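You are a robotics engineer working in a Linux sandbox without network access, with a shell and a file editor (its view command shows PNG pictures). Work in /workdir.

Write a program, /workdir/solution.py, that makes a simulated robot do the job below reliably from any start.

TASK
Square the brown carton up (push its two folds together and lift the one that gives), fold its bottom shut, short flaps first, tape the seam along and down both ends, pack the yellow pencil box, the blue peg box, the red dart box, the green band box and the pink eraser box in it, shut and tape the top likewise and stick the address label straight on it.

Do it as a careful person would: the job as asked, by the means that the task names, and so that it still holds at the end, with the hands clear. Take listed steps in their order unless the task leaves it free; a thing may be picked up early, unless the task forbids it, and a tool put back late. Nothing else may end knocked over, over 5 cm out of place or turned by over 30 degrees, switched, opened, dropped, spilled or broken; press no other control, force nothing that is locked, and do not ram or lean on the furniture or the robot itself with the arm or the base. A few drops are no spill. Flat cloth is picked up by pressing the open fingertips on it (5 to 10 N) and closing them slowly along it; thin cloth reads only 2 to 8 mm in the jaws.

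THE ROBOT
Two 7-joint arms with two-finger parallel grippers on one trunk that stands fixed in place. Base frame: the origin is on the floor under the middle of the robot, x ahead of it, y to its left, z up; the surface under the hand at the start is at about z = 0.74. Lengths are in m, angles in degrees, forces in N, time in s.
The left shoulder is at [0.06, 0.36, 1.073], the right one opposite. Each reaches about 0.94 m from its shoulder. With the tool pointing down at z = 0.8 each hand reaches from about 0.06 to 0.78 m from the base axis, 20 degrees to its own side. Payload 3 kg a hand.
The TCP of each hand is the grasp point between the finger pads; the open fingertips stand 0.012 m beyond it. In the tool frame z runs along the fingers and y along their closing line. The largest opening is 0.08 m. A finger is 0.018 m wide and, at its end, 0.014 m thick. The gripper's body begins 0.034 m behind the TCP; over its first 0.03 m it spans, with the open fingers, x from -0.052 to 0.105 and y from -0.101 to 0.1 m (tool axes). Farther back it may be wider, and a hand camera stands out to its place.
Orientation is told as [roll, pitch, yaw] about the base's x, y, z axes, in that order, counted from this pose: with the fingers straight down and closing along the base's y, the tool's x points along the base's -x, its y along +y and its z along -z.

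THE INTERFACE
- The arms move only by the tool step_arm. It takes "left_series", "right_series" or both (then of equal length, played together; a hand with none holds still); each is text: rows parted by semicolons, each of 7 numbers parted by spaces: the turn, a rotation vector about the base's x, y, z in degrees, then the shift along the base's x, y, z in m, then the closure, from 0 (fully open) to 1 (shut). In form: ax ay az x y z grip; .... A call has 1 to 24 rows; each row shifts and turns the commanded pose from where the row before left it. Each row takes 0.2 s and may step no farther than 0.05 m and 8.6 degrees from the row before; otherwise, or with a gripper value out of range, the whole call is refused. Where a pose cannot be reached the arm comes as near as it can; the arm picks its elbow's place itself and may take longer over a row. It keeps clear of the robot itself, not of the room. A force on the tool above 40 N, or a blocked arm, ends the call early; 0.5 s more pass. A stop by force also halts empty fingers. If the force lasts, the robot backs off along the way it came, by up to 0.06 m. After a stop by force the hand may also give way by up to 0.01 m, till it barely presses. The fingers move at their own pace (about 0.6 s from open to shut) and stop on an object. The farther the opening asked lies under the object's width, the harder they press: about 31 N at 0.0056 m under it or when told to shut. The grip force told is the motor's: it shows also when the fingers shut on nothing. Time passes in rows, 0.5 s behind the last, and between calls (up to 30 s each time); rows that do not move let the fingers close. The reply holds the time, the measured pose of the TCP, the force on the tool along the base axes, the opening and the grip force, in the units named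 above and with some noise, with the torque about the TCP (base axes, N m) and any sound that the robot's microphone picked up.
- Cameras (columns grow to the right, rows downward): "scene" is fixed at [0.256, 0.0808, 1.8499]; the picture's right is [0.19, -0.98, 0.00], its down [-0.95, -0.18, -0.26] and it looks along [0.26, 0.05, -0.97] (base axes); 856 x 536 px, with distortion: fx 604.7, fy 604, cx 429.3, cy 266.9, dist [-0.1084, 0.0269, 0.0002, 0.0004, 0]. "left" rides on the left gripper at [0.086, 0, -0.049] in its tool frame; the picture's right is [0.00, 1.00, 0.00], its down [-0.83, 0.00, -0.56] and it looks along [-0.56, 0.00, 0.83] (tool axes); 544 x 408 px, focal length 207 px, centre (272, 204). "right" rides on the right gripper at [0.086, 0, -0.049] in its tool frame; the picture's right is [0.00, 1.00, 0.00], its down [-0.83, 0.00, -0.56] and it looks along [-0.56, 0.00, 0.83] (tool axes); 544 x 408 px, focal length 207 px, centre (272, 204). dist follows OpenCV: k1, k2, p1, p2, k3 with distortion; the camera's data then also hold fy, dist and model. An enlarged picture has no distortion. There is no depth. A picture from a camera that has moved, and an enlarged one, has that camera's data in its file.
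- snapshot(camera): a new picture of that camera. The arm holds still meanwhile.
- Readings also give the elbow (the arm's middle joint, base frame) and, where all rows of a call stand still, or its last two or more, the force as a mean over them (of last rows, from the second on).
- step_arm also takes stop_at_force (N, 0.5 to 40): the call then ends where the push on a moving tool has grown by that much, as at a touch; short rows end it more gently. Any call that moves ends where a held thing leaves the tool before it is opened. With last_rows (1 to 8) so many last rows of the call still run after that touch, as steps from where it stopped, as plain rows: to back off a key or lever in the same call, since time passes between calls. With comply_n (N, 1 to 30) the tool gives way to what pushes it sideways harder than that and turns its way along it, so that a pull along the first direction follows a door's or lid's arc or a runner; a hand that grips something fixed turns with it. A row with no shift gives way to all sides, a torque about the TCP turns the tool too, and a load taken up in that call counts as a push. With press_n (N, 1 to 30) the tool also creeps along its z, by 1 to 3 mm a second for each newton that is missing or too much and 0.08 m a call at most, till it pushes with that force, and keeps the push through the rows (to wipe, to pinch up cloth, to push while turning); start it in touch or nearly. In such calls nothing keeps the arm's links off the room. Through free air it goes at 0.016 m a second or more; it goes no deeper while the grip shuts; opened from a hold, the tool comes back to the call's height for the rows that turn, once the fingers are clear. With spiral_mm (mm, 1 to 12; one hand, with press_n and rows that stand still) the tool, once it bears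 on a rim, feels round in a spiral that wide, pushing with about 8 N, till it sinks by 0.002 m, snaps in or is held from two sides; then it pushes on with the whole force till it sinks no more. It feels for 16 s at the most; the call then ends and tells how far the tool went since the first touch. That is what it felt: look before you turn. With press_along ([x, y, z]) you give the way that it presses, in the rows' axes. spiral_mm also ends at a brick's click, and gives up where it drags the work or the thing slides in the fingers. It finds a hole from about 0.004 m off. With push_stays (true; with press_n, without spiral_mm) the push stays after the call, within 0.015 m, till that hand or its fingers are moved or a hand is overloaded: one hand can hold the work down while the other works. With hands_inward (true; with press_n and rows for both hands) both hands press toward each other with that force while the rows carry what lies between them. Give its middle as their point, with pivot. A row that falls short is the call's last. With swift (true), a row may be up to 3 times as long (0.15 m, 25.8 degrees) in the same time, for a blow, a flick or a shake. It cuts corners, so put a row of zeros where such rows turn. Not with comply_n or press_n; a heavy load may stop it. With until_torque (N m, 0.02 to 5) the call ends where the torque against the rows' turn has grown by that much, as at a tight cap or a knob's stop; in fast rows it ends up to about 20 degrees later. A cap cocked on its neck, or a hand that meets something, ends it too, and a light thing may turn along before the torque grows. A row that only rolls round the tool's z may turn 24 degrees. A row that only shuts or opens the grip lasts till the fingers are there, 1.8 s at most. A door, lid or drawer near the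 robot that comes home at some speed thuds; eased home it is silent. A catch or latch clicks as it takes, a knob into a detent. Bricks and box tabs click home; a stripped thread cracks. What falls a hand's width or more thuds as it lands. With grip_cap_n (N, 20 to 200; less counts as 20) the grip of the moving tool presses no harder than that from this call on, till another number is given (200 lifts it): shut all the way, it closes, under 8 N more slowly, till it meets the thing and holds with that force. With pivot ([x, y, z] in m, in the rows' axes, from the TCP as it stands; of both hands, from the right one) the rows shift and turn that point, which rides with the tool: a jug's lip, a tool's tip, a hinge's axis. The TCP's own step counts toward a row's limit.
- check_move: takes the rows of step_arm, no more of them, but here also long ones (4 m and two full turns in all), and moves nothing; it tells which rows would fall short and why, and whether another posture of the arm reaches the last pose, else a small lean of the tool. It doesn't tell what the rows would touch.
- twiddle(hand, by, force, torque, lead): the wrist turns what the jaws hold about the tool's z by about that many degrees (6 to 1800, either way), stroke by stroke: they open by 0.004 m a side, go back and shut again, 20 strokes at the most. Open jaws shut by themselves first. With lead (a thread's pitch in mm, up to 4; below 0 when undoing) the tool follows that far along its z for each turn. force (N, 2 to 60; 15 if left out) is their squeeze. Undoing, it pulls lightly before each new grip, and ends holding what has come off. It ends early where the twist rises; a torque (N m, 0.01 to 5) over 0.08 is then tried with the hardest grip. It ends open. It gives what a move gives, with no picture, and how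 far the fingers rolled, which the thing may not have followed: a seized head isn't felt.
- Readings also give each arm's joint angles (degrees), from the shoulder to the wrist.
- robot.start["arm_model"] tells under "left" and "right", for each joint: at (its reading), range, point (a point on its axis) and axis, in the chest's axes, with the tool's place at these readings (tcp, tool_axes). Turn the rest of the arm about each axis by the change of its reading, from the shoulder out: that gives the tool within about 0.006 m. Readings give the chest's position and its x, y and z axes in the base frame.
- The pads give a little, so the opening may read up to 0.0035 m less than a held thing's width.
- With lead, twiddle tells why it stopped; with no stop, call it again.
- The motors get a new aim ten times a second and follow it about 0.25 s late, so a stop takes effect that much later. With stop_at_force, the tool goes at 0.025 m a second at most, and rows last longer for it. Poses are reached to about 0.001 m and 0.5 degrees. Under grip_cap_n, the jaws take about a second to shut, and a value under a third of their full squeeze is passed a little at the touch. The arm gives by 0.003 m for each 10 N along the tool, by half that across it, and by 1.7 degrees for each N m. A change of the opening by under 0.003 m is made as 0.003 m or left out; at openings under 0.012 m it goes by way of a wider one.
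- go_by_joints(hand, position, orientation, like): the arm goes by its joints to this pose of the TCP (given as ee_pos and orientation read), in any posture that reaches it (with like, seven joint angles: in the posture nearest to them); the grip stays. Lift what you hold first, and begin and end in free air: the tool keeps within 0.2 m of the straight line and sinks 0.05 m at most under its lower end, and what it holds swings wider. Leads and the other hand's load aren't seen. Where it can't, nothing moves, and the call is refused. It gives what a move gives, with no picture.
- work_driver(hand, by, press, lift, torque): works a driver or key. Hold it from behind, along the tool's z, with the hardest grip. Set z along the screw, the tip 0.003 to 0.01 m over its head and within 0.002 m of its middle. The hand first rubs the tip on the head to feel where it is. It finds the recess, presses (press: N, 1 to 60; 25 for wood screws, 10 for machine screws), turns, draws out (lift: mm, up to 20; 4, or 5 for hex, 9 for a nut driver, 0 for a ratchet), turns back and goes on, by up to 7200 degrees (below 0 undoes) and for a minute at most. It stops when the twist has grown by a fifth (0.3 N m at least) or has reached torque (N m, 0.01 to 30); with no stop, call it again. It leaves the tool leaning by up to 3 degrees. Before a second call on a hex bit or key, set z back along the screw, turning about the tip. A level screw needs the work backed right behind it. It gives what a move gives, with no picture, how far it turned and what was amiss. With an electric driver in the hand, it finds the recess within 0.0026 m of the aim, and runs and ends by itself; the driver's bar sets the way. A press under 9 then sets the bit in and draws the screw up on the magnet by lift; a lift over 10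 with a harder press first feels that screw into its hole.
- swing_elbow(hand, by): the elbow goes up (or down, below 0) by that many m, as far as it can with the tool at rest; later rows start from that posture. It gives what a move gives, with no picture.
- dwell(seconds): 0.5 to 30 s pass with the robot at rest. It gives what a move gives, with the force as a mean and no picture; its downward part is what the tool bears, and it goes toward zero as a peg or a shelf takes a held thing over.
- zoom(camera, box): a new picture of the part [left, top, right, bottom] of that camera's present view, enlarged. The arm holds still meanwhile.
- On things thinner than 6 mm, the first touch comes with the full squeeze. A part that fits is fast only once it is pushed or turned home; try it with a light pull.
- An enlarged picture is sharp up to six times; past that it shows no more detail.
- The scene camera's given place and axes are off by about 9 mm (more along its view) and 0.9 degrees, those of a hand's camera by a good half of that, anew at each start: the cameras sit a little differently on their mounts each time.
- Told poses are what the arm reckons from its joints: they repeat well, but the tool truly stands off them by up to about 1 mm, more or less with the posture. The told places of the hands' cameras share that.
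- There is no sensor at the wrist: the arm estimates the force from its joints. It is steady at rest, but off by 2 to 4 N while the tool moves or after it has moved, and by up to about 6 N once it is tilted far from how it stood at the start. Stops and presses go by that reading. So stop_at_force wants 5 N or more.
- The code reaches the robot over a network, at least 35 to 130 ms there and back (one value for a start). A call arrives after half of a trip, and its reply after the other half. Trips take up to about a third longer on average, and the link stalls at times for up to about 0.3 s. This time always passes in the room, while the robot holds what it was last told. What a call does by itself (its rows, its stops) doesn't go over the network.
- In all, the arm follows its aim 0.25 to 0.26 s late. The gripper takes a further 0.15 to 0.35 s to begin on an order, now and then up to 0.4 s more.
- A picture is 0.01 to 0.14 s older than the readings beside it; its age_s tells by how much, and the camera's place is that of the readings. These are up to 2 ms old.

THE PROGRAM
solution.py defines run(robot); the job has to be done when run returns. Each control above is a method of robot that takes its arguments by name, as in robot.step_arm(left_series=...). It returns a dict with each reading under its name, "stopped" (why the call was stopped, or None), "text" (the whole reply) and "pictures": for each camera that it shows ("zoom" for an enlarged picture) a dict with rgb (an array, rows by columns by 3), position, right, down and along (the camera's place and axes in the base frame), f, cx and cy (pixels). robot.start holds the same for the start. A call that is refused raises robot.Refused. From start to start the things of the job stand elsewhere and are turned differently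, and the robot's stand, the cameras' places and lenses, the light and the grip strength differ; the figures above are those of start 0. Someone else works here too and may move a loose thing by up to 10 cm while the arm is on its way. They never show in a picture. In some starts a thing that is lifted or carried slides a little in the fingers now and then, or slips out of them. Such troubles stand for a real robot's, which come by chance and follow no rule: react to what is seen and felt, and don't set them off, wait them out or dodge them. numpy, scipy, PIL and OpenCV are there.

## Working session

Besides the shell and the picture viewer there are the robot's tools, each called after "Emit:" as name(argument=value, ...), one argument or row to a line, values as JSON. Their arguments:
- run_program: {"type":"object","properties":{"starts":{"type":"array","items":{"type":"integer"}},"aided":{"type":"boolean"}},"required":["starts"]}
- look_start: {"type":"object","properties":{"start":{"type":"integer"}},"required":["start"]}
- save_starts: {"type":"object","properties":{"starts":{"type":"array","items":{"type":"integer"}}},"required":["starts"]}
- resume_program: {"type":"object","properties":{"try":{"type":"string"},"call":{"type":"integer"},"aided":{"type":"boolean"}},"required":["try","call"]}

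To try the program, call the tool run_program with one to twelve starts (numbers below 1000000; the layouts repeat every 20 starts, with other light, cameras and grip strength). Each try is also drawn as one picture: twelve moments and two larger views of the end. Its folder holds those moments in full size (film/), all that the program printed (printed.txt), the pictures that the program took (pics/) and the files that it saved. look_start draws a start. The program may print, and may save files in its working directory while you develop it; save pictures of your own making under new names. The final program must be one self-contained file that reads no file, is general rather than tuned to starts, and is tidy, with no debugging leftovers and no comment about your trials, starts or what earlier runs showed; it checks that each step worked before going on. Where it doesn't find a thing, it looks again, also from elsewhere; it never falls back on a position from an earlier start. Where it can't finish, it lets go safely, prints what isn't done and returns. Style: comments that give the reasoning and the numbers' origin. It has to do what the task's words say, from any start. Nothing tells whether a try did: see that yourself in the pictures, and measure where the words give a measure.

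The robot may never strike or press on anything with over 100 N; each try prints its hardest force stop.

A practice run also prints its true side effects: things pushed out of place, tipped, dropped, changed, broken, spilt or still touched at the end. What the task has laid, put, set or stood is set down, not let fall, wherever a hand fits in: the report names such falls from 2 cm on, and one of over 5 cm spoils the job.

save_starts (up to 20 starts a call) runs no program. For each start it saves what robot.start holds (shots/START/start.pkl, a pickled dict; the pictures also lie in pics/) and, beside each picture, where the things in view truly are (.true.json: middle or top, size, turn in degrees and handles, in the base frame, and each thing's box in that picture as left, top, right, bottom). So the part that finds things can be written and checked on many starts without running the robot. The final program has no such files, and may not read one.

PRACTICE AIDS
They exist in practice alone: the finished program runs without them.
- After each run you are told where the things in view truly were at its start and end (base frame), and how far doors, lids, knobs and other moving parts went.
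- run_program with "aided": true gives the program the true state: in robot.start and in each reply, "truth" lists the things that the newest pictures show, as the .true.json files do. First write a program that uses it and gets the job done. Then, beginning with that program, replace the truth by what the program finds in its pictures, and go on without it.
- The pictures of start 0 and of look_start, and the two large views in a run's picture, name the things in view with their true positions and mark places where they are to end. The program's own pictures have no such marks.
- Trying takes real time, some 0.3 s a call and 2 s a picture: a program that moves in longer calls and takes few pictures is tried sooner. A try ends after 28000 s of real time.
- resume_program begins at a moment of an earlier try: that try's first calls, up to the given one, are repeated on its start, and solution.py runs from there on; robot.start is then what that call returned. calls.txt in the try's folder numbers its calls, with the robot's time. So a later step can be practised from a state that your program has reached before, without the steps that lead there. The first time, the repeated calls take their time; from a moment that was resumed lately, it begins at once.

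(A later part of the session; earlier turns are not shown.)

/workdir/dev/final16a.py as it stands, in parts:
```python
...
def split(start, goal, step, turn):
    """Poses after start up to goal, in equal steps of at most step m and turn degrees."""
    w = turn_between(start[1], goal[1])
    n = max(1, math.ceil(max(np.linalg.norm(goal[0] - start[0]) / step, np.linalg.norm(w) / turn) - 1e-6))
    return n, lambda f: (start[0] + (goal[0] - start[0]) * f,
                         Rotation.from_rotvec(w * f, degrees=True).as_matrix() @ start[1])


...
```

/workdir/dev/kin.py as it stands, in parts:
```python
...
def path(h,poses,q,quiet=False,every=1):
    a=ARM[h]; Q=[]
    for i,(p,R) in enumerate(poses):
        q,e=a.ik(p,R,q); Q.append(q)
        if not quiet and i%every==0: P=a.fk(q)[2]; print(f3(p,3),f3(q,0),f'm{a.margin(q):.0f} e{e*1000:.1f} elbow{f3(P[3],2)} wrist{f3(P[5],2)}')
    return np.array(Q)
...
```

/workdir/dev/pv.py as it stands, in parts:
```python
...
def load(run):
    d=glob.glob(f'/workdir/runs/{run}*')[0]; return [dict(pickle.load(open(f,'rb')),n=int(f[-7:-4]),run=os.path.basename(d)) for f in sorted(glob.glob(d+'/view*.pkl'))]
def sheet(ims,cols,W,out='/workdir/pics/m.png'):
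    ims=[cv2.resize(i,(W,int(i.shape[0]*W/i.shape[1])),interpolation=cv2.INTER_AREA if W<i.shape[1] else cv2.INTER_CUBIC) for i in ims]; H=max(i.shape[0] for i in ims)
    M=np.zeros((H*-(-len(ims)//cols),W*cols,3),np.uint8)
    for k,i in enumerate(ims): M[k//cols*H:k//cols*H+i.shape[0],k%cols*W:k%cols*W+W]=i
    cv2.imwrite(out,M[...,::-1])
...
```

Emit:
run_program(
  starts=[208,209,210,211,212,213,214,215,216,217],
)

```text
start 208: the program ran to its end; ended at 854 s after 480 calls; force stops 0; side effects: none; picture: runs/126_start208/film.png
truly, at the start (base frame, m): brown carton middle [0.478, 0.02, 0.742], turned -90.0 degrees; yellow pencil box middle [0.41, 0.441, 0.754], turned 4.0 degrees; brown carton inside top [0.438, 0.02, 0.813], turned -90.0 degrees; blue peg box middle [0.413, 0.356, 0.76], turned 4.0 degrees; red dart box middle [0.422, 0.272, 0.755], turned 4.0 degrees; green band box middle [0.521, 0.415, 0.761], turned 4.0 degrees; pink eraser box middle [0.528, 0.315, 0.757], turned 4.0 degrees; address label middle [0.522, -0.485, 0.815], turned -90.0 degrees; grey stock tray middle [0.463, 0.36, 0.746], turned 4.0 degrees; brown carton back top flap middle [0.559, -0.12, 0.751], turned to 0.0 degrees (shut 90.0, open 0.0); carton leaflet middle [0.788, -0.055, 0.873], turned -90.0 degrees; brown carton right top flap middle [0.555, -0.15, 0.744], turned to -0.0 degrees (shut 90.0, open 0.0); brown carton back wall middle [0.478, -0.12, 0.751], turned to 178.0 degrees (shut 90.0, open 0.0); brown carton right wall middle [0.478, -0.15, 0.744], turned to 2.0 degrees (shut 90.0, open 0.0); brown carton front top flap middle [0.559, 0.02, 0.742], turned to 0.0 degrees (shut 90.0, open 0.0); red tape gun middle [0.504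, -0.324, 0.769], turned 0.0 degrees
truly, at the end (base frame, m): brown carton middle [0.474, 0.122, 0.787], turned -3.0 degrees; pink eraser box middle [0.421, 0.051, 0.782], turned -94.0 degrees; address label middle [0.474, 0.025, 0.835], turned -93.0 degrees; label feeder middle [0.548, -0.485, 0.777], turned -90.0 degrees; red tape gun middle [0.506, -0.322, 0.769], turned -1.0 degrees; grey stock tray middle [0.463, 0.361, 0.746], turned 4.0 degrees; brown carton front top flap middle [0.473, 0.086, 0.833], turned to 90.0 degrees (shut 90.0, open 0.0); brown carton left top flap middle [0.405, 0.053, 0.829], turned to 89.7 degrees (shut 90.0, open 0.0); brown carton right top flap middle [0.537, 0.047, 0.829], turned to 89.7 degrees (shut 90.0, open 0.0); brown carton back top flap middle [0.47, 0.014, 0.833], turned to 89.9 degrees (shut 90.0, open 0.0); brown carton left wall middle [0.37, 0.055, 0.787], turned to 89.7 degrees (shut 90.0, open 0.0); brown carton right wall middle [0.573, 0.045, 0.787], turned to 89.7 degrees (shut 90.0, open 0.0)
truly, parts that move: brown carton back top flap turns from 90 (shut) to 0 (open) degrees: 0 at the start, -0.3 to 90.1 on the way, 89.9 at the end; brown carton right top flap turns from 90 (shut) to 0 (open) degrees: -0 at the start, -0 to 108.9 on the way, 89.7 at the end; brown carton back wall turns from 90 (shut) to 0 (open) degrees: 178 at the start, 45 to 178 on the way, 90.3 at the end; brown carton right wall turns from 90 (shut) to 0 (open) degrees: 2 at the start, 2 to 135 on the way, 89.7 at the end; brown carton front top flap turns from 90 (shut) to 0 (open) degrees: 0 at the start, -0.1 to 90.1 on the way, 90 at the end; brown carton back bottom flap turns from 90 (shut) to 0 (open) degrees: 0 at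 the start, -0.6 to 90.3 on the way, 90 at the end; brown carton right bottom flap turns from 90 (shut) to 0 (open) degrees: -0 at the start, -0 to 106.9 on the way, 89.7 at the end; brown carton left bottom flap turns from 90 (shut) to 0 (open) degrees: 0 at the start, 0 to 108.6 on the way, 89.7 at the end
Done: the carton is packed, taped and labelled.

start 209: the program ran to its end; ended at 798 s after 430 calls; force stops 0; side effects: none; picture: runs/126_start209/film.png
truly, at the start (base frame, m): brown carton middle [0.457, 0.045, 0.742], turned -64.0 degrees; yellow pencil box middle [0.563, 0.292, 0.754], turned -157.0 degrees; brown carton inside top [0.421, 0.028, 0.813], turned -64.0 degrees; blue peg box middle [0.532, 0.372, 0.76], turned -157.0 degrees; red dart box middle [0.496, 0.448, 0.755], turned -157.0 degrees; green band box middle [0.449, 0.281, 0.761], turned -157.0 degrees; pink eraser box middle [0.41, 0.373, 0.757], turned -157.0 degrees; brown carton back wall middle [0.517, -0.081, 0.751], turned to 178.0 degrees (shut 90.0, open 0.0); brown carton back top flap middle [0.591, -0.046, 0.751], turned to 0.0 degrees (shut 90.0, open 0.0); brown carton back bottom flap middle [0.444, -0.116, 0.751], turned to 0.0 degrees (shut 90.0, open 0.0); grey stock tray middle [0.486, 0.352, 0.746], turned -157.0 degrees; red tape gun middle [0.48, -0.313, 0.769], turned -9.0 degrees; brown carton front top flap middle [0.53, 0.08, 0.742], turned to 0.0 degrees (shut 90.0, open 0.0); brown carton front bottom flap middle [0.383, 0.01, 0.742], turned to 0.0 degrees (shut 90.0, open 0.0); brown carton left wall middle [0.443, 0.072, 0.748], turned to 2.0 degrees (shut 90.0, open 0.0); brown carton left top flap middle [0.513, 0.106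, 0.748], turned to 0.0 degrees (shut 90.0, open 0.0)
truly, at the end (base frame, m): brown carton middle [0.489, 0.121, 0.787], turned -3.0 degrees; pink eraser box middle [0.437, 0.052, 0.782], turned 87.0 degrees; address label middle [0.489, 0.026, 0.836], turned -93.0 degrees; red tape gun middle [0.481, -0.317, 0.769], turned -10.0 degrees; label feeder middle [0.561, -0.509, 0.777], turned -82.0 degrees; grey stock tray middle [0.486, 0.352, 0.746], turned -157.0 degrees; brown carton front top flap middle [0.487, 0.085, 0.833], turned to 90.0 degrees (shut 90.0, open 0.0); brown carton left top flap middle [0.419, 0.052, 0.829], turned to 89.7 degrees (shut 90.0, open 0.0); brown carton right top flap middle [0.551, 0.045, 0.829], turned to 89.7 degrees (shut 90.0, open 0.0); brown carton back top flap middle [0.483, 0.013, 0.833], turned to 90.0 degrees (shut 90.0, open 0.0); brown carton left wall middle [0.383, 0.054, 0.787], turned to 89.8 degrees (shut 90.0, open 0.0); brown carton right wall middle [0.586, 0.043, 0.787], turned to 89.8 degrees (shut 90.0, open 0.0)
truly, parts that move: brown carton back wall turns from 90 (shut) to 0 (open) degrees: 178 at the start, 45 to 178 on the way, 90.2 at the end; brown carton back top flap turns from 90 (shut) to 0 (open) degrees: 0 at the start, -1 to 90.2 on the way, 90 at the end; brown carton back bottom flap turns from 90 (shut) to 0 (open) degrees: 0 at the start, -0.4 to 90.1 on the way, 90 at the end; brown carton front top flap turns from 90 (shut) to 0 (open) degrees: 0 at the start, 0 to 90.1 on the way, 90 at the end; brown carton front bottom flap turns from 90 (shut) to 0 (open) degrees: 0 at the start, -1.3 to 90.1 on the way, 90 at the end; brown carton left wall turns from 90 (shut) to 0 (open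) degrees: 2 at the start, 2 to 135 on the way, 89.8 at the end; brown carton left top flap turns from 90 (shut) to 0 (open) degrees: 0 at the start, 0 to 109.4 on the way, 89.7 at the end; brown carton left bottom flap turns from 90 (shut) to 0 (open) degrees: 0 at the start, 0 to 108.2 on the way, 89.7 at the end
Done: the carton is packed, taped and labelled.

start 210: the program ran to its end; ended at 912 s after 479 calls; force stops 0; side effects: none; picture: runs/126_start210/film.png
truly, at the start (base frame, m): brown carton middle [0.442, 0.122, 0.742], turned -98.0 degrees; yellow pencil box middle [0.606, 0.3, 0.754], turned 178.0 degrees; brown carton inside top [0.403, 0.128, 0.813], turned -98.0 degrees; blue peg box middle [0.612, 0.385, 0.76], turned 178.0 degrees; red dart box middle [0.612, 0.47, 0.755], turned 178.0 degrees; green band box middle [0.498, 0.34, 0.761], turned 178.0 degrees; pink eraser box middle [0.502, 0.439, 0.757], turned 178.0 degrees; address label middle [0.403, -0.458, 0.815], turned -105.0 degrees; carton leaflet middle [0.728, -0.013, 0.873], turned -88.0 degrees; grey stock tray middle [0.562, 0.387, 0.746], turned 178.0 degrees; brown carton back top flap middle [0.502, -0.028, 0.751], turned to 0.0 degrees (shut 90.0, open 0.0); brown carton left bottom flap middle [0.37, 0.163, 0.748], turned to 0.0 degrees (shut 90.0, open 0.0); brown carton left wall middle [0.447, 0.152, 0.748], turned to 2.0 degrees (shut 90.0, open 0.0); brown carton front top flap middle [0.523, 0.11, 0.742], turned to 0.0 degrees (shut 90.0, open 0.0); brown carton left top flap middle [0.523, 0.141, 0.748], turned to 0.0 degrees (shut 90.0, open 0.0); brown carton front bottom flap middle [0.362, 0.134, 0.742], turned to 0.0 degrees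 (shut 90.0, open 0.0)
truly, at the end (base frame, m): brown carton middle [0.452, 0.119, 0.787], turned -4.0 degrees; pink eraser box middle [0.399, 0.048, 0.782], turned 86.0 degrees; address label middle [0.448, 0.025, 0.835], turned -94.0 degrees; label feeder middle [0.428, -0.465, 0.777], turned -105.0 degrees; brown carton front top flap middle [0.45, 0.084, 0.833], turned to 90.2 degrees (shut 90.0, open 0.0); red tape gun middle [0.438, -0.253, 0.769], turned 5.0 degrees; grey stock tray middle [0.562, 0.387, 0.746], turned 178.0 degrees; brown carton left top flap middle [0.381, 0.052, 0.829], turned to 89.9 degrees (shut 90.0, open 0.0); brown carton right top flap middle [0.513, 0.043, 0.829], turned to 89.9 degrees (shut 90.0, open 0.0); brown carton back top flap middle [0.445, 0.012, 0.833], turned to 90.2 degrees (shut 90.0, open 0.0); brown carton left wall middle [0.346, 0.054, 0.787], turned to 89.7 degrees (shut 90.0, open 0.0); brown carton right wall middle [0.549, 0.041, 0.787], turned to 89.7 degrees (shut 90.0, open 0.0); orange t-shirt middle [0.744, -0.494, 0.776], its own corners (two of the hem, then the upper outer ends) [[0.748, -0.573, 0.745], [0.74, -0.501, 0.745], [0.842, -0.445, 0.745], [0.667, -0.549, 0.745]], the middle of its top edge [0.767, -0.41, 0.749], 20% lying open; white washing tub middle [0.753, -0.497, 0.78], turned 0.0 degrees
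truly, parts that move: brown carton back top flap turns from 90 (shut) to 0 (open) degrees: 0 at the start, -0.1 to 90.3 on the way, 90.2 at the end; brown carton left bottom flap turns from 90 (shut) to 0 (open) degrees: 0 at the start, 0 to 109.1 on the way, 89.7 at the end; brown carton left wall turns from 90 (shut) to 0 (open) degrees: 2 at the start, 2 to 135 on the way, 89.7 at the end; brown carton front top flap turns from 90 (shut) to 0 (open) degrees: 0 at the start, -0.4 to 90.3 on the way, 90.2 at the end; brown carton left top flap turns from 90 (shut) to 0 (open) degrees: 0 at the start, 0 to 108.3 on the way, 89.9 at the end; brown carton front bottom flap turns from 90 (shut) to 0 (open) degrees: 0 at the start, -1.2 to 90.1 on the way, 90 at the end; brown carton back wall turns from 90 (shut) to 0 (open) degrees: 178 at the start, 45 to 178 on the way, 90.3 at the end; brown carton back bottom flap turns from 90 (shut) to 0 (open) degrees: 0 at the start, -0.8 to 90.1 on the way, 90 at the end
Done: the carton is packed, taped and labelled.

start 211: the program ran to its end; ended at 858 s after 474 calls; force stops 0; side effects: none; picture: runs/126_start211/film.png
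truly, at the start (base frame, m): brown carton middle [0.445, 0.065, 0.742], turned -50.0 degrees; yellow pencil box middle [0.645, 0.355, 0.754], turned -102.0 degrees; brown carton inside top [0.415, 0.039, 0.813], turned -50.0 degrees; blue peg box middle [0.562, 0.376, 0.76], turned -102.0 degrees; red dart box middle [0.479, 0.391, 0.755], turned -102.0 degrees; green band box middle [0.588, 0.256, 0.761], turned -102.0 degrees; pink eraser box middle [0.49, 0.277, 0.757], turned -102.0 degrees; address label middle [0.484, -0.485, 0.815], turned -77.0 degrees; brown carton back bottom flap middle [0.474, -0.094, 0.751], turned to 0.0 degrees (shut 90.0, open 0.0); brown carton back wall middle [0.536, -0.042, 0.751], turned to 178.0 degrees (shut 90.0, open 0.0); brown carton back top flap middle [0.598, 0.011, 0.751], turned to 0.0 degrees (shut 90.0, open 0.0); brown carton front bottom flap middle [0.384, 0.012, 0.742], turned to 0.0 degrees (shut 90.0, open 0.0); brown carton left bottom flap middle [0.367, 0.037, 0.748], turned to 0.0 degrees (shut 90.0, open 0.0); brown carton left wall middle [0.426, 0.088, 0.748], turned to 2.0 degrees (shut 90.0, open 0.0); brown carton front top flap middle [0.507, 0.118, 0.742], turned to 0.0 degrees (shut 90.0, open 0.0); brown carton left top flap middle [0.485, 0.138, 0.748], turned to 0.0 degrees (shut 90.0, open 0.0)
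truly, at the end (base frame, m): brown carton middle [0.492, 0.122, 0.787], turned -3.0 degrees; pink eraser box middle [0.446, 0.054, 0.782], turned -93.0 degrees; address label middle [0.494, 0.027, 0.835], turned -92.0 degrees; label feeder middle [0.51, -0.479, 0.777], turned -77.0 degrees; red tape gun middle [0.496, -0.309, 0.769], turned -1.0 degrees; brown carton front top flap middle [0.491, 0.086, 0.833], turned to 90.0 degrees (shut 90.0, open 0.0); grey stock tray middle [0.552, 0.327, 0.746], turned -102.0 degrees; brown carton left top flap middle [0.423, 0.053, 0.829], turned to 89.7 degrees (shut 90.0, open 0.0); brown carton right top flap middle [0.556, 0.047, 0.829], turned to 89.7 degrees (shut 90.0, open 0.0); brown carton back top flap middle [0.488, 0.014, 0.833], turned to 89.9 degrees (shut 90.0, open 0.0); brown carton left wall middle [0.388, 0.055, 0.787], turned to 89.7 degrees (shut 90.0, open 0.0); brown carton front bottom flap middle [0.491, 0.086, 0.742], turned to 90.0 degrees (shut 90.0, open 0.0); brown carton right wall middle [0.591, 0.046, 0.787], turned to 89.7 degrees (shut 90.0, open 0.0)
truly, parts that move: brown carton back bottom flap turns from 90 (shut) to 0 (open) degrees: 0 at the start, -1.5 to 90 on the way, 89.9 at the end; brown carton back wall turns from 90 (shut) to 0 (open) degrees: 178 at the start, 45 to 178 on the way, 90.3 at the end; brown carton back top flap turns from 90 (shut) to 0 (open) degrees: 0 at the start, -0.6 to 90 on the way, 89.9 at the end; brown carton front bottom flap turns from 90 (shut) to 0 (open) degrees: 0 at the start, -1.2 to 90 on the way, 90 at the end; brown carton left bottom flap turns from 90 (shut) to 0 (open) degrees: 0 at the start, 0 to 108.5 on the way, 89.7 at the end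; brown carton left wall turns from 90 (shut) to 0 (open) degrees: 2 at the start, 2 to 135 on the way, 89.7 at the end; brown carton front top flap turns from 90 (shut) to 0 (open) degrees: 0 at the start, -0.1 to 90 on the way, 90 at the end; brown carton left top flap turns from 90 (shut) to 0 (open) degrees: 0 at the start, 0 to 108.4 on the way, 89.7 at the end
Done: the carton is packed, taped and labelled.

start 212: the program ran to its end; ended at 1053 s after 559 calls; force stops 1, the hardest at 40 N; side effects: none; picture: runs/126_start212/film.png
truly, at the start (base frame, m): brown carton middle [0.521, 0.04, 0.742], turned -64.0 degrees; yellow pencil box middle [0.53, 0.258, 0.754], turned 135.0 degrees; brown carton inside top [0.485, 0.022, 0.813], turned -64.0 degrees; blue peg box middle [0.592, 0.316, 0.76], turned 135.0 degrees; red dart box middle [0.65, 0.379, 0.755], turned 135.0 degrees; green band box middle [0.477, 0.359, 0.761], turned 135.0 degrees; pink eraser box middle [0.547, 0.43, 0.757], turned 135.0 degrees; address label middle [0.492, -0.468, 0.815], turned -101.0 degrees; brown carton back bottom flap middle [0.51, -0.122, 0.751], turned to 0.0 degrees (shut 90.0, open 0.0); grey stock tray middle [0.556, 0.351, 0.746], turned 135.0 degrees; brown carton back wall middle [0.582, -0.086, 0.751], turned to 178.0 degrees (shut 90.0, open 0.0); red tape gun middle [0.504, -0.308, 0.769], turned -5.0 degrees; brown carton front bottom flap middle [0.448, 0.004, 0.742], turned to 0.0 degrees (shut 90.0, open 0.0); brown carton back top flap middle [0.655, -0.05, 0.751], turned to 0.0 degrees (shut 90.0, open 0.0); brown carton left bottom flap middle [0.438, 0.033, 0.748], turned to 0.0 degrees (shut 90.0, open 0.0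); brown carton left wall middle [0.507, 0.067, 0.748], turned to 2.0 degrees (shut 90.0, open 0.0)
truly, at the end (base frame, m): brown carton middle [0.505, 0.121, 0.787], turned -2.0 degrees; brown carton inside top [0.503, 0.05, 0.748], turned -2.0 degrees; pink eraser box middle [0.458, 0.051, 0.782], turned 88.0 degrees; address label middle [0.507, 0.027, 0.835], turned -93.0 degrees; label feeder middle [0.518, -0.473, 0.777], turned -101.0 degrees; red tape gun middle [0.507, -0.309, 0.769], turned -5.0 degrees; brown carton front top flap middle [0.504, 0.086, 0.833], turned to 90.0 degrees (shut 90.0, open 0.0); grey stock tray middle [0.556, 0.351, 0.746], turned 135.0 degrees; brown carton left top flap middle [0.437, 0.052, 0.829], turned to 89.7 degrees (shut 90.0, open 0.0); brown carton right top flap middle [0.569, 0.047, 0.829], turned to 89.7 degrees (shut 90.0, open 0.0); brown carton back top flap middle [0.502, 0.013, 0.833], turned to 90.0 degrees (shut 90.0, open 0.0); brown carton left wall middle [0.401, 0.053, 0.787], turned to 89.7 degrees (shut 90.0, open 0.0); brown carton front bottom flap middle [0.504, 0.086, 0.742], turned to 90.0 degrees (shut 90.0, open 0.0); brown carton right wall middle [0.605, 0.046, 0.787], turned to 89.7 degrees (shut 90.0, open 0.0)
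truly, parts that move: brown carton back bottom flap turns from 90 (shut) to 0 (open) degrees: 0 at the start, -1.5 to 90.1 on the way, 90 at the end; brown carton back wall turns from 90 (shut) to 0 (open) degrees: 178 at the start, 45 to 178 on the way, 90.3 at the end; brown carton front bottom flap turns from 90 (shut) to 0 (open) degrees: 0 at the start, -1.3 to 90.1 on the way, 90 at the end; brown carton back top flap turns from 90 (shut) to 0 (open) degrees: 0 at the start, -0.4 to 90.2 on the way, 90 at the end; brown carton left bottom flap turns from 90 (shut) to 0 (open) degrees: 0 at the start, 0 to 109.6 on the way, 89.7 at the end; brown carton left wall turns from 90 (shut) to 0 (open) degrees: 2 at the start, 2 to 135 on the way, 89.7 at the end; brown carton left top flap turns from 90 (shut) to 0 (open) degrees: 0 at the start, 0 to 108 on the way, 89.7 at the end; brown carton front top flap turns from 90 (shut) to 0 (open) degrees: 0 at the start, 0 to 90.1 on the way, 90 at the end
Could not fold the bottom shut: the arm was stopped: stopped in row 4 (left hand): the force on the tool passed its limit at 40 N (the readings are from after the stop); the commanded pose is now the measured one
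Could not tape the bottom: the tape gun has slipped out of the fingers
Done: the carton is packed, taped and labelled.

start 213: the program ran to its end; ended at 917 s after 488 calls; force stops 0; side effects: none; picture: runs/126_start213/film.png
truly, at the start (base frame, m): brown carton middle [0.528, 0.043, 0.742], turned -107.0 degrees; yellow pencil box middle [0.638, 0.316, 0.754], turned -155.0 degrees; brown carton inside top [0.49, 0.055, 0.813], turned -107.0 degrees; blue peg box middle [0.605, 0.394, 0.76], turned -155.0 degrees; red dart box middle [0.565, 0.469, 0.755], turned -155.0 degrees; green band box middle [0.525, 0.301, 0.761], turned -155.0 degrees; pink eraser box middle [0.482, 0.391, 0.757], turned -155.0 degrees; address label middle [0.537, -0.5, 0.815], turned -92.0 degrees; grey stock tray middle [0.559, 0.372, 0.746], turned -155.0 degrees; brown carton back bottom flap middle [0.41, -0.067, 0.751], turned to 0.0 degrees (shut 90.0, open 0.0); brown carton back wall middle [0.488, -0.091, 0.751], turned to 178.0 degrees (shut 90.0, open 0.0); brown carton front bottom flap middle [0.45, 0.067, 0.742], turned to 0.0 degrees (shut 90.0, open 0.0); brown carton left bottom flap middle [0.463, 0.094, 0.748], turned to 0.0 degrees (shut 90.0, open 0.0); brown carton back top flap middle [0.566, -0.114, 0.751], turned to 0.0 degrees (shut 90.0, open 0.0); brown carton left wall middle [0.537, 0.072, 0.748], turned to 2.0 degrees (shut 90.0, open 0.0); brown carton front top flap middle [0.606, 0.02, 0.742], turned to 0.0 degrees (shut 90.0, open 0.0)
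truly, at the end (base frame, m): brown carton middle [0.52, 0.12, 0.787], turned -5.0 degrees; pink eraser box middle [0.47, 0.051, 0.782], turned 86.0 degrees; address label middle [0.519, 0.026, 0.835], turned -95.0 degrees; label feeder middle [0.563, -0.501, 0.777], turned -92.0 degrees; brown carton front top flap middle [0.517, 0.084, 0.833], turned to 90.0 degrees (shut 90.0, open 0.0); grey stock tray middle [0.559, 0.372, 0.746], turned -155.0 degrees; red tape gun middle [0.567, -0.297, 0.769], turned -9.0 degrees; brown carton left top flap middle [0.448, 0.054, 0.829], turned to 89.7 degrees (shut 90.0, open 0.0); brown carton left wall middle [0.413, 0.057, 0.787], turned to 89.6 degrees (shut 90.0, open 0.0); brown carton right top flap middle [0.58, 0.042, 0.829], turned to 89.7 degrees (shut 90.0, open 0.0); brown carton back top flap middle [0.512, 0.012, 0.833], turned to 90.0 degrees (shut 90.0, open 0.0); brown carton right wall middle [0.616, 0.039, 0.787], turned to 89.6 degrees (shut 90.0, open 0.0)
truly, parts that move: brown carton back bottom flap turns from 90 (shut) to 0 (open) degrees: 0 at the start, -1.2 to 90.1 on the way, 90 at the end; brown carton back wall turns from 90 (shut) to 0 (open) degrees: 178 at the start, 45 to 178 on the way, 90.4 at the end; brown carton front bottom flap turns from 90 (shut) to 0 (open) degrees: 0 at the start, -1.3 to 90.1 on the way, 90 at the end; brown carton left bottom flap turns from 90 (shut) to 0 (open) degrees: 0 at the start, 0 to 109.3 on the way, 89.7 at the end; brown carton back top flap turns from 90 (shut) to 0 (open) degrees: 0 at the start, -0.1 to 90.1 on the way, 90 at the end; brown carton left wall turns from 90 (shut) to 0 (open) degrees: 2 at the start, 2 to 135 on the way, 89.6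 at the end; brown carton front top flap turns from 90 (shut) to 0 (open) degrees: 0 at the start, -0.2 to 90.1 on the way, 90 at the end; brown carton left top flap turns from 90 (shut) to 0 (open) degrees: 0 at the start, 0 to 108.7 on the way, 89.7 at the end
Could not tape the bottom: the tape gun has slipped out of the fingers
Done: the carton is packed, taped and labelled.

start 214: the program ran to its end; ended at 901 s after 486 calls; force stops 0; side effects: none; picture: runs/126_start214/film.png
truly, at the start (base frame, m): brown carton middle [0.559, 0.035, 0.742], turned -107.0 degrees; yellow pencil box middle [0.45, 0.35, 0.754], turned 51.0 degrees; brown carton inside top [0.521, 0.047, 0.813], turned -107.0 degrees; blue peg box middle [0.515, 0.295, 0.76], turned 51.0 degrees; red dart box middle [0.583, 0.244, 0.755], turned 51.0 degrees; green band box middle [0.545, 0.414, 0.761], turned 51.0 degrees; pink eraser box middle [0.624, 0.351, 0.757], turned 51.0 degrees; address label middle [0.528, -0.517, 0.815], turned -97.0 degrees; grey stock tray middle [0.546, 0.334, 0.746], turned 51.0 degrees; brown carton back bottom flap middle [0.439, -0.074, 0.751], turned to 0.0 degrees (shut 90.0, open 0.0); brown carton back wall middle [0.517, -0.099, 0.751], turned to 178.0 degrees (shut 90.0, open 0.0); brown carton front bottom flap middle [0.481, 0.059, 0.742], turned to 0.0 degrees (shut 90.0, open 0.0); brown carton left bottom flap middle [0.494, 0.087, 0.748], turned to 0.0 degrees (shut 90.0, open 0.0); brown carton back top flap middle [0.595, -0.123, 0.751], turned to 0.0 degrees (shut 90.0, open 0.0); brown carton left wall middle [0.568, 0.064, 0.748], turned to 2.0 degrees (shut 90.0, open 0.0); brown carton front top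 flap middle [0.636, 0.011, 0.742], turned to 0.0 degrees (shut 90.0, open 0.0)
truly, at the end (base frame, m): brown carton middle [0.519, 0.12, 0.787], turned -2.0 degrees; pink eraser box middle [0.471, 0.052, 0.782], turned 88.0 degrees; address label middle [0.519, 0.027, 0.836], turned -91.0 degrees; label feeder middle [0.554, -0.52, 0.777], turned -97.0 degrees; brown carton front top flap middle [0.518, 0.085, 0.833], turned to 89.9 degrees (shut 90.0, open 0.0); grey stock tray middle [0.546, 0.334, 0.746], turned 51.0 degrees; red tape gun middle [0.555, -0.313, 0.769], turned 9.0 degrees; brown carton left top flap middle [0.451, 0.051, 0.829], turned to 89.7 degrees (shut 90.0, open 0.0); brown carton right top flap middle [0.583, 0.046, 0.829], turned to 89.7 degrees (shut 90.0, open 0.0); brown carton left wall middle [0.415, 0.052, 0.787], turned to 89.7 degrees (shut 90.0, open 0.0); brown carton back top flap middle [0.516, 0.013, 0.833], turned to 89.9 degrees (shut 90.0, open 0.0); brown carton front bottom flap middle [0.518, 0.085, 0.742], turned to 90.0 degrees (shut 90.0, open 0.0); brown carton right wall middle [0.619, 0.045, 0.787], turned to 89.7 degrees (shut 90.0, open 0.0)
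truly, parts that move: brown carton back bottom flap turns from 90 (shut) to 0 (open) degrees: 0 at the start, -1.1 to 90.1 on the way, 90 at the end; brown carton back wall turns from 90 (shut) to 0 (open) degrees: 178 at the start, 45 to 178 on the way, 90.3 at the end; brown carton front bottom flap turns from 90 (shut) to 0 (open) degrees: 0 at the start, -1.3 to 90.1 on the way, 90 at the end; brown carton left bottom flap turns from 90 (shut) to 0 (open) degrees: 0 at the start, 0 to 108.7 on the way, 89.7 at the end; brown carton back top flap turns from 90 (shut) to 0 (open) degrees: 0 at the start, -0.4 to 90.1 on the way, 89.9 at the end; brown carton left wall turns from 90 (shut) to 0 (open) degrees: 2 at the start, 2 to 135 on the way, 89.7 at the end; brown carton front top flap turns from 90 (shut) to 0 (open) degrees: 0 at the start, 0 to 90 on the way, 89.9 at the end; brown carton right wall turns from 90 (shut) to 0 (open) degrees: 2 at the start, 2 to 135 on the way, 89.7 at the end
Could not tape the top: the tape gun has slipped out of the fingers
Done: the carton is packed, taped and labelled.

start 215: the program ran to its end; ended at 851 s after 444 calls; force stops 0; side effects: none; picture: runs/126_start215/film.png
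truly, at the start (base frame, m): brown carton middle [0.46, 0.11, 0.742], turned -77.0 degrees; yellow pencil box middle [0.495, 0.463, 0.754], turned 25.0 degrees; brown carton inside top [0.422, 0.101, 0.813], turned -77.0 degrees; blue peg box middle [0.528, 0.385, 0.76], turned 25.0 degrees; red dart box middle [0.567, 0.309, 0.755], turned 25.0 degrees; green band box middle [0.609, 0.477, 0.761], turned 25.0 degrees; pink eraser box middle [0.651, 0.386, 0.757], turned 25.0 degrees; address label middle [0.496, -0.434, 0.815], turned -89.0 degrees; grey stock tray middle [0.574, 0.406, 0.746], turned 25.0 degrees; brown carton back top flap middle [0.571, -0.008, 0.751], turned to 0.0 degrees (shut 90.0, open 0.0); brown carton back wall middle [0.492, -0.027, 0.751], turned to 178.0 degrees (shut 90.0, open 0.0); brown carton front top flap middle [0.539, 0.128, 0.742], turned to 0.0 degrees (shut 90.0, open 0.0); carton leaflet middle [0.874, 0.053, 0.873], turned -89.0 degrees; brown carton left top flap middle [0.529, 0.156, 0.748], turned to 0.0 degrees (shut 90.0, open 0.0); brown carton left wall middle [0.453, 0.139, 0.748], turned to 2.0 degrees (shut 90.0, open 0.0); brown carton back bottom flap middle [0.413, -0.045, 0.751], turned to 0.0 degrees (shut 90.0, open 0.0)
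truly, at the end (base frame, m): brown carton middle [0.485, 0.122, 0.787], turned -3.0 degrees; pink eraser box middle [0.435, 0.055, 0.782], turned -92.0 degrees; address label middle [0.487, 0.025, 0.835], turned -92.0 degrees; label feeder middle [0.522, -0.433, 0.777], turned -89.0 degrees; brown carton front top flap middle [0.484, 0.087, 0.833], turned to 90.0 degrees (shut 90.0, open 0.0); brown carton left top flap middle [0.416, 0.054, 0.829], turned to 89.7 degrees (shut 90.0, open 0.0); grey stock tray middle [0.574, 0.406, 0.746], turned 25.0 degrees; red tape gun middle [0.517, -0.242, 0.769], turned -3.0 degrees; brown carton right top flap middle [0.548, 0.047, 0.829], turned to 89.7 degrees (shut 90.0, open 0.0); brown carton back top flap middle [0.481, 0.014, 0.833], turned to 90.0 degrees (shut 90.0, open 0.0); brown carton left wall middle [0.38, 0.055, 0.787], turned to 89.6 degrees (shut 90.0, open 0.0); brown carton right wall middle [0.584, 0.046, 0.787], turned to 89.6 degrees (shut 90.0, open 0.0)
truly, parts that move: brown carton back top flap turns from 90 (shut) to 0 (open) degrees: 0 at the start, 0 to 90 on the way, 90 at the end; brown carton back wall turns from 90 (shut) to 0 (open) degrees: 178 at the start, 45 to 178 on the way, 90.4 at the end; brown carton front top flap turns from 90 (shut) to 0 (open) degrees: 0 at the start, -0.2 to 90 on the way, 90 at the end; brown carton left top flap turns from 90 (shut) to 0 (open) degrees: 0 at the start, 0 to 108.7 on the way, 89.7 at the end; brown carton left wall turns from 90 (shut) to 0 (open) degrees: 2 at the start, 2 to 135 on the way, 89.6 at the end; brown carton back bottom flap turns from 90 (shut) to 0 (open) degrees: 0 at the start, -0.5 to 90.1 on the way, 90 at the end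; brown carton front bottom flap turns from 90 (shut) to 0 (open) degrees: 0 at the start, -1.2 to 90.1 on the way, 90 at the end; brown carton right wall turns from 90 (shut) to 0 (open) degrees: 2 at the start, 2 to 135 on the way, 89.6 at the end
Done: the carton is packed, taped and labelled.

start 216: the program ran to its end; ended at 871 s after 476 calls; force stops 0; side effects: none; picture: runs/126_start216/film.png
truly, at the start (base frame, m): brown carton middle [0.546, 0.042, 0.742], turned -77.0 degrees; yellow pencil box middle [0.582, 0.435, 0.754], turned -9.0 degrees; brown carton inside top [0.507, 0.033, 0.813], turned -77.0 degrees; blue peg box middle [0.565, 0.351, 0.76], turned -9.0 degrees; red dart box middle [0.555, 0.267, 0.755], turned -9.0 degrees; green band box middle [0.684, 0.383, 0.761], turned -9.0 degrees; pink eraser box middle [0.668, 0.284, 0.757], turned -9.0 degrees; address label middle [0.576, -0.446, 0.815], turned -87.0 degrees; brown carton back bottom flap middle [0.499, -0.113, 0.751], turned to 0.0 degrees (shut 90.0, open 0.0); brown carton back wall middle [0.578, -0.094, 0.751], turned to 178.0 degrees (shut 90.0, open 0.0); brown carton back top flap middle [0.657, -0.075, 0.751], turned to 0.0 degrees (shut 90.0, open 0.0); brown carton front bottom flap middle [0.467, 0.023, 0.742], turned to 0.0 degrees (shut 90.0, open 0.0); red tape gun middle [0.605, -0.252, 0.769], turned 6.0 degrees; brown carton left bottom flap middle [0.463, 0.053, 0.748], turned to 0.0 degrees (shut 90.0, open 0.0); brown carton left wall middle [0.539, 0.071, 0.748], turned to 2.0 degrees (shut 90.0, open 0.0); brown carton front top flap middle [0.625, 0.061, 0.742], turned to 0.0 degrees (shut 90.0, open 0.0)
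truly, at the end (base frame, m): brown carton middle [0.513, 0.122, 0.787], turned -2.0 degrees; pink eraser box middle [0.458, 0.051, 0.782], turned -92.0 degrees; address label middle [0.516, 0.026, 0.835], turned -90.0 degrees; label feeder middle [0.602, -0.445, 0.777], turned -87.0 degrees; brown carton front top flap middle [0.512, 0.086, 0.833], turned to 90.0 degrees (shut 90.0, open 0.0); brown carton left top flap middle [0.445, 0.052, 0.829], turned to 89.7 degrees (shut 90.0, open 0.0); grey stock tray middle [0.615, 0.343, 0.746], turned -9.0 degrees; brown carton right top flap middle [0.578, 0.048, 0.829], turned to 89.7 degrees (shut 90.0, open 0.0); brown carton back top flap middle [0.511, 0.014, 0.833], turned to 90.0 degrees (shut 90.0, open 0.0); brown carton left wall middle [0.41, 0.052, 0.787], turned to 89.7 degrees (shut 90.0, open 0.0); red tape gun middle [0.605, -0.244, 0.769], turned 6.0 degrees; brown carton right wall middle [0.613, 0.047, 0.787], turned to 89.7 degrees (shut 90.0, open 0.0)
truly, parts that move: brown carton back bottom flap turns from 90 (shut) to 0 (open) degrees: 0 at the start, -1 to 90.1 on the way, 90 at the end; brown carton back wall turns from 90 (shut) to 0 (open) degrees: 178 at the start, 45 to 178 on the way, 90.3 at the end; brown carton back top flap turns from 90 (shut) to 0 (open) degrees: 0 at the start, -0.6 to 90.1 on the way, 90 at the end; brown carton front bottom flap turns from 90 (shut) to 0 (open) degrees: 0 at the start, -1.2 to 90.1 on the way, 90 at the end; brown carton left bottom flap turns from 90 (shut) to 0 (open) degrees: 0 at the start, 0 to 108.4 on the way, 89.7 at the end; brown carton left wall turns from 90 (shut) to 0 (open) degrees: 2 at the start, 2 to 135 on the way, 89.7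 at the end; brown carton front top flap turns from 90 (shut) to 0 (open) degrees: 0 at the start, 0 to 90.1 on the way, 90 at the end; brown carton right bottom flap turns from 90 (shut) to 0 (open) degrees: -0 at the start, -0 to 108.5 on the way, 89.7 at the end
Could not pack the green band box: the green band box has slipped out of the fingers
Done: the carton is packed, taped and labelled.

start 217: the program ran to its end; ended at 792 s after 424 calls; force stops 0; side effects: none; picture: runs/126_start217/film.png
truly, at the start (base frame, m): brown carton middle [0.387, -0.004, 0.742], turned -79.0 degrees; yellow pencil box middle [0.476, 0.444, 0.754], turned -26.0 degrees; brown carton inside top [0.348, -0.011, 0.813], turned -79.0 degrees; blue peg box middle [0.437, 0.369, 0.76], turned -26.0 degrees; red dart box middle [0.402, 0.291, 0.755], turned -26.0 degrees; green band box middle [0.559, 0.365, 0.761], turned -26.0 degrees; pink eraser box middle [0.515, 0.275, 0.757], turned -26.0 degrees; address label middle [0.474, -0.514, 0.815], turned -93.0 degrees; brown carton back top flap middle [0.493, -0.127, 0.751], turned to 0.0 degrees (shut 90.0, open 0.0); red tape gun middle [0.445, -0.305, 0.769], turned -9.0 degrees; brown carton back wall middle [0.413, -0.141, 0.751], turned to 178.0 degrees (shut 90.0, open 0.0); brown carton front top flap middle [0.467, 0.011, 0.742], turned to 0.0 degrees (shut 90.0, open 0.0); carton leaflet middle [0.827, 0.001, 0.873], turned -105.0 degrees; brown carton left top flap middle [0.458, 0.04, 0.748], turned to 0.0 degrees (shut 90.0, open 0.0); grey stock tray middle [0.482, 0.347, 0.746], turned -26.0 degrees; brown carton back bottom flap middle [0.333, -0.156, 0.751], turned to 0.0 degrees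 (shut 90.0, open 0.0)
truly, at the end (base frame, m): brown carton middle [0.479, 0.119, 0.787], turned -4.0 degrees; pink eraser box middle [0.428, 0.049, 0.782], turned -94.0 degrees; address label middle [0.478, 0.023, 0.835], turned -94.0 degrees; label feeder middle [0.5, -0.516, 0.777], turned -93.0 degrees; red tape gun middle [0.444, -0.318, 0.769], turned -11.0 degrees; grey stock tray middle [0.482, 0.347, 0.746], turned -26.0 degrees; brown carton front top flap middle [0.477, 0.083, 0.833], turned to 90.0 degrees (shut 90.0, open 0.0); brown carton left top flap middle [0.409, 0.051, 0.829], turned to 89.7 degrees (shut 90.0, open 0.0); brown carton right top flap middle [0.541, 0.043, 0.829], turned to 89.7 degrees (shut 90.0, open 0.0); brown carton back top flap middle [0.473, 0.011, 0.833], turned to 89.9 degrees (shut 90.0, open 0.0); brown carton left wall middle [0.373, 0.053, 0.787], turned to 89.6 degrees (shut 90.0, open 0.0); brown carton front bottom flap middle [0.477, 0.083, 0.742], turned to 90.0 degrees (shut 90.0, open 0.0); brown carton right wall middle [0.576, 0.041, 0.787], turned to 89.6 degrees (shut 90.0, open 0.0); orange t-shirt middle [0.744, -0.544, 0.776], its own corners (two of the hem, then the upper outer ends) [[0.749, -0.623, 0.745], [0.74, -0.551, 0.745], [0.842, -0.494, 0.745], [0.667, -0.599, 0.745]], the middle of its top edge [0.767, -0.46, 0.749], 20% lying open
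truly, parts that move: brown carton back top flap turns from 90 (shut) to 0 (open) degrees: 0 at the start, -0.1 to 90 on the way, 89.9 at the end; brown carton back wall turns from 90 (shut) to 0 (open) degrees: 178 at the start, 45 to 178 on the way, 90.4 at the end; brown carton front top flap turns from 90 (shut) to 0 (open) degrees: 0 at the start, 0 to 90 on the way, 90 at the end; brown carton left top flap turns from 90 (shut) to 0 (open) degrees: 0 at the start, 0 to 108.3 on the way, 89.7 at the end; brown carton back bottom flap turns from 90 (shut) to 0 (open) degrees: 0 at the start, -0.9 to 90.1 on the way, 90 at the end; brown carton left wall turns from 90 (shut) to 0 (open) degrees: 2 at the start, 2 to 135 on the way, 89.6 at the end; brown carton front bottom flap turns from 90 (shut) to 0 (open) degrees: 0 at the start, -1.3 to 90.1 on the way, 90 at the end; brown carton left bottom flap turns from 90 (shut) to 0 (open) degrees: 0 at the start, 0 to 108.8 on the way, 89.7 at the end
Done: the carton is packed, taped and labelled.
```

```bash
cd /workdir; cat > dev/proof.py <<'E'
# proof.py RUN from to : per try, the bottom's two ends, the packed carton, the top's two ends, the label
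import sys,glob,json,cv2,os,numpy as np
sys.path.insert(0,'/workdir/dev'); from pv import sheet,tag
ims=[]
for d in sorted(glob.glob(f'/workdir/runs/{sys.argv[1]}_*'))[int(sys.argv[2]):int(sys.argv[3])]:
    P=[]
    for f in sorted(glob.glob(d+'/pics/*.png'),key=lambda f:int(os.path.basename(f).split('_')[0])):
        if not os.path.exists(f[:-4]+'.json'): continue
        k=json.load(open(f[:-4]+'.json')); k=k.get('camera',k) if isinstance(k.get('camera'),dict) else k
        if 'along' in k: P.append((f,np.array(k['position']),np.array(k['along'])))
    ends=[i for i,(f,p,a) in enumerate(P) if abs(a[2]+.707)<.04 and p[1]>.08 and a[1]<-.25 and min(abs(p[2]-.979),abs(p[2]-1.047))<.012]
    b=[i for i in ends if P[i][1][2]>1.01]; t=[i for i in ends if P[i][1][2]<1.01]
    def pair(L): return [[i for i in L if P[i][2][0]>0][-1],[i for i in L if P[i][2][0]<0][-1]]
    tray=[i for i,(f,p,a) in enumerate(P) if b[-1]<i<t[0] and p[2]<.95 and p[1]>.12]
    for i in pair(b)+[tray[-1]+1]+pair(t)+[len(P)-1]: ims.append(tag(cv2.imread(P[i][0])[...,::-1],d[-3:]+' '+os.path.basename(P[i][0])[:3]))
sheet(ims,6,280)
E
python3 dev/proof.py 126 0 5
```

```text
Traceback (most recent call last):
  File "/workdir/dev/proof.py", line 14, in <module>
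    tray=[i for i,(f,p,a) in enumerate(P) if b[-1]<i<t[0] and p[2]<.95 and p[1]>.12]
                                                     ~^^^
IndexError: list index out of range
```

View /workdir/pics/m.png

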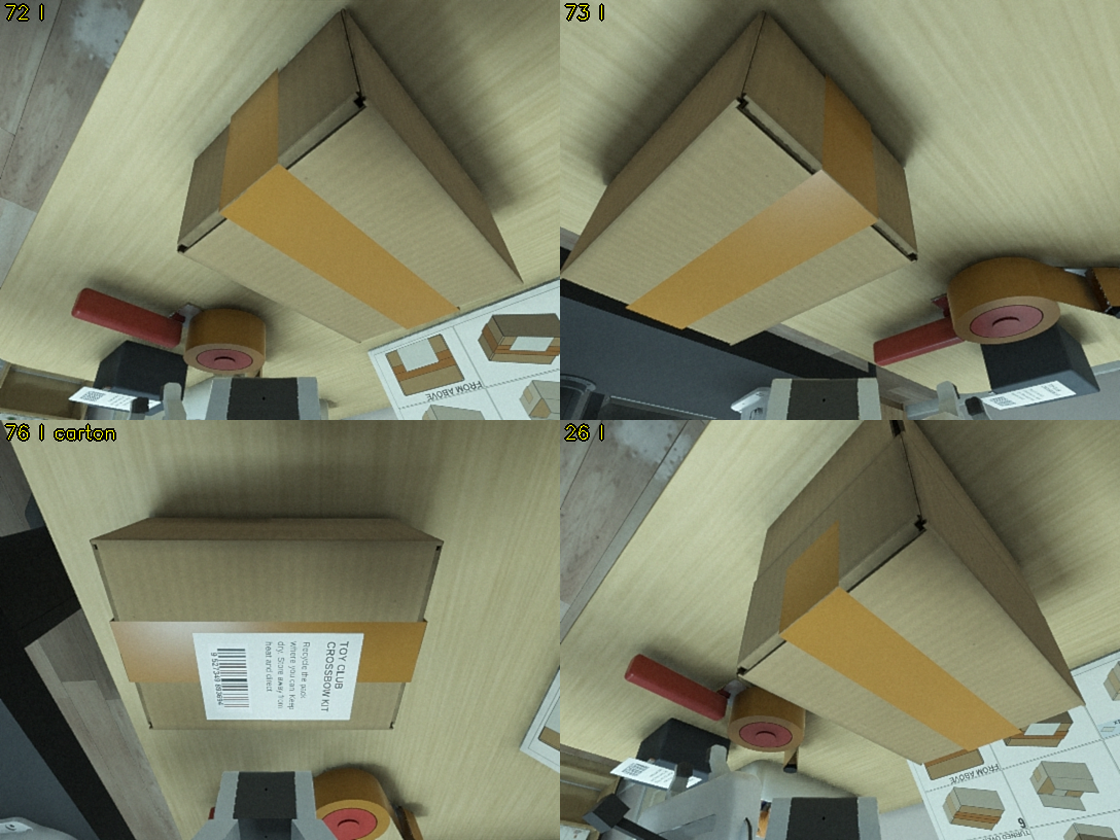

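```bash
cd /workdir; cmp solution.py dev/final16a.py && echo same; cat dev/proof.py; ls; ls tries 2>/dev/null | tail -15
```

```text
same
# proof.py RUN from to : per try, the bottom's two ends, the packed carton, the top's two ends, the label
import sys,glob,json,cv2,os,numpy as np
sys.path.insert(0,'/workdir/dev'); from pv import sheet,tag
ims=[]
for d in sorted(glob.glob(f'/workdir/runs/{sys.argv[1]}_*'))[int(sys.argv[2]):int(sys.argv[3])]:
    P=[]
    for f in sorted(glob.glob(d+'/pics/*.png'),key=lambda f:int(os.path.basename(f).split('_')[0])):
        if not os.path.exists(f[:-4]+'.json'): continue
        k=json.load(open(f[:-4]+'.json')); k=k.get('camera',k) if isinstance(k.get('camera'),dict) else k
        if 'along' in k: P.append((f,np.array(k['position']),np.array(k['along'])))
    ends=[i for i,(f,p,a) in enumerate(P) if abs(a[2]+.707)<.04 and p[1]>.08 and a[1]<-.25 and min(abs(p[2]-.979),abs(p[2]-1.047))<.012]
    b=[i for i in ends if P[i][1][2]>1.01]; t=[i for i in ends if P[i][1][2]<1.01]
    def pair(L): return [[i for i in L if P[i][2][0]>0][-1],[i for i in L if P[i][2][0]<0][-1]]
    tray=[i for i,(f,p,a) in enumerate(P) if b[-1]<i<t[0] and p[2]<.95 and p[1]>.12]
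    for i in pair(b)+[tray[-1]+1]+pair(t)+[len(P)-1]: ims.append(tag(cv2.imread(P[i][0])[...,::-1],d[-3:]+' '+os.path.basename(P[i][0])[:3]))
sheet(ims,6,280)
__pycache__
dev
pics
runs
shots
show_true.py
solution.py
start0
```

```bash
cd /workdir; ls runs | grep 126_; d=runs/126_start208; ls $d; ls $d/pics | wc -l; ls $d/pics | head -20; cat $d/pics/$(ls $d/pics | grep json | sed -n 10p); cat dev/pp.py; cat dev/pv.py
```

```text
126_start208
126_start209
126_start210
126_start211
126_start212
126_start213
126_start214
126_start215
126_start216
126_start217
calls.txt
film
film.png
pics
printed.txt
solution.py
144
000_left.json
000_left.png
000_right.json
000_right.png
000_scene.json
000_scene.png
003_right.json
003_right.png
006_right.json
006_right.png
008_right.json
008_right.png
011_right.json
011_right.png
013_left.json
013_left.png
015_left.json
015_left.png
019_left.json
019_left.png
{"position": [0.4205, 0.034, 1.1018], "right": [-0.8897, 0.4497, -0.0776], "down": [0.3781, 0.8216, 0.4267], "along": [0.2557, 0.3504, -0.9011], "f": 206.9, "cx": 272.0, "cy": 204.0, "age_s": 0.033}# montage of an unaided run's pictures: pp.py RUN COLS WIDTH from to
import sys,glob,cv2,os
sys.path.insert(0,'/workdir/dev'); from pv import sheet,tag
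d=glob.glob(f'/workdir/runs/{sys.argv[1]}*')[0]; fs=[f for f in sorted(glob.glob(d+'/pics/*.png')) if int(sys.argv[4])<=int(os.path.basename(f).split('_')[0])<=int(sys.argv[5])]
sheet([tag(cv2.imread(f)[...,::-1],os.path.basename(f)[:-4]) for f in fs],int(sys.argv[2]),int(sys.argv[3])); print(len(fs))
# montage of saved views: pv.py RUN COLS WIDTH sel...   (sel: numbers, a:b, or text in step/kind)
import sys,glob,pickle,cv2,numpy as np,os
def load(run):
    d=glob.glob(f'/workdir/runs/{run}*')[0]; return [dict(pickle.load(open(f,'rb')),n=int(f[-7:-4]),run=os.path.basename(d)) for f in sorted(glob.glob(d+'/view*.pkl'))]
def sheet(ims,cols,W,out='/workdir/pics/m.png'):
    ims=[cv2.resize(i,(W,int(i.shape[0]*W/i.shape[1])),interpolation=cv2.INTER_AREA if W<i.shape[1] else cv2.INTER_CUBIC) for i in ims]; H=max(i.shape[0] for i in ims)
    M=np.zeros((H*-(-len(ims)//cols),W*cols,3),np.uint8)
    for k,i in enumerate(ims): M[k//cols*H:k//cols*H+i.shape[0],k%cols*W:k%cols*W+W]=i
    cv2.imwrite(out,M[...,::-1])
def tag(im,t): im=np.ascontiguousarray(im).copy(); cv2.putText(im,t,(4,18),0,.6,(0,0,0),3); cv2.putText(im,t,(4,18),0,.6,(255,255,0),1); return im
if __name__=='__main__':
    V=load(sys.argv[1]); o=[]
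    for s in sys.argv[4:] or [':']:
        if ':' in s: a,b=s.split(':'); o+=V[int(a) if a else None:int(b) if b else None]
        elif s.isdigit(): o+=[v for v in V if v['n']==int(s)]
        else: o+=[v for v in V if s in v['step'] or s in v.get('kind','')]
    sheet([tag(v['pic']['rgb'],f"{v['n']} {v['arm'][0]} {v.get('kind','')}") for v in o],int(sys.argv[2]),int(sys.argv[3]))
```

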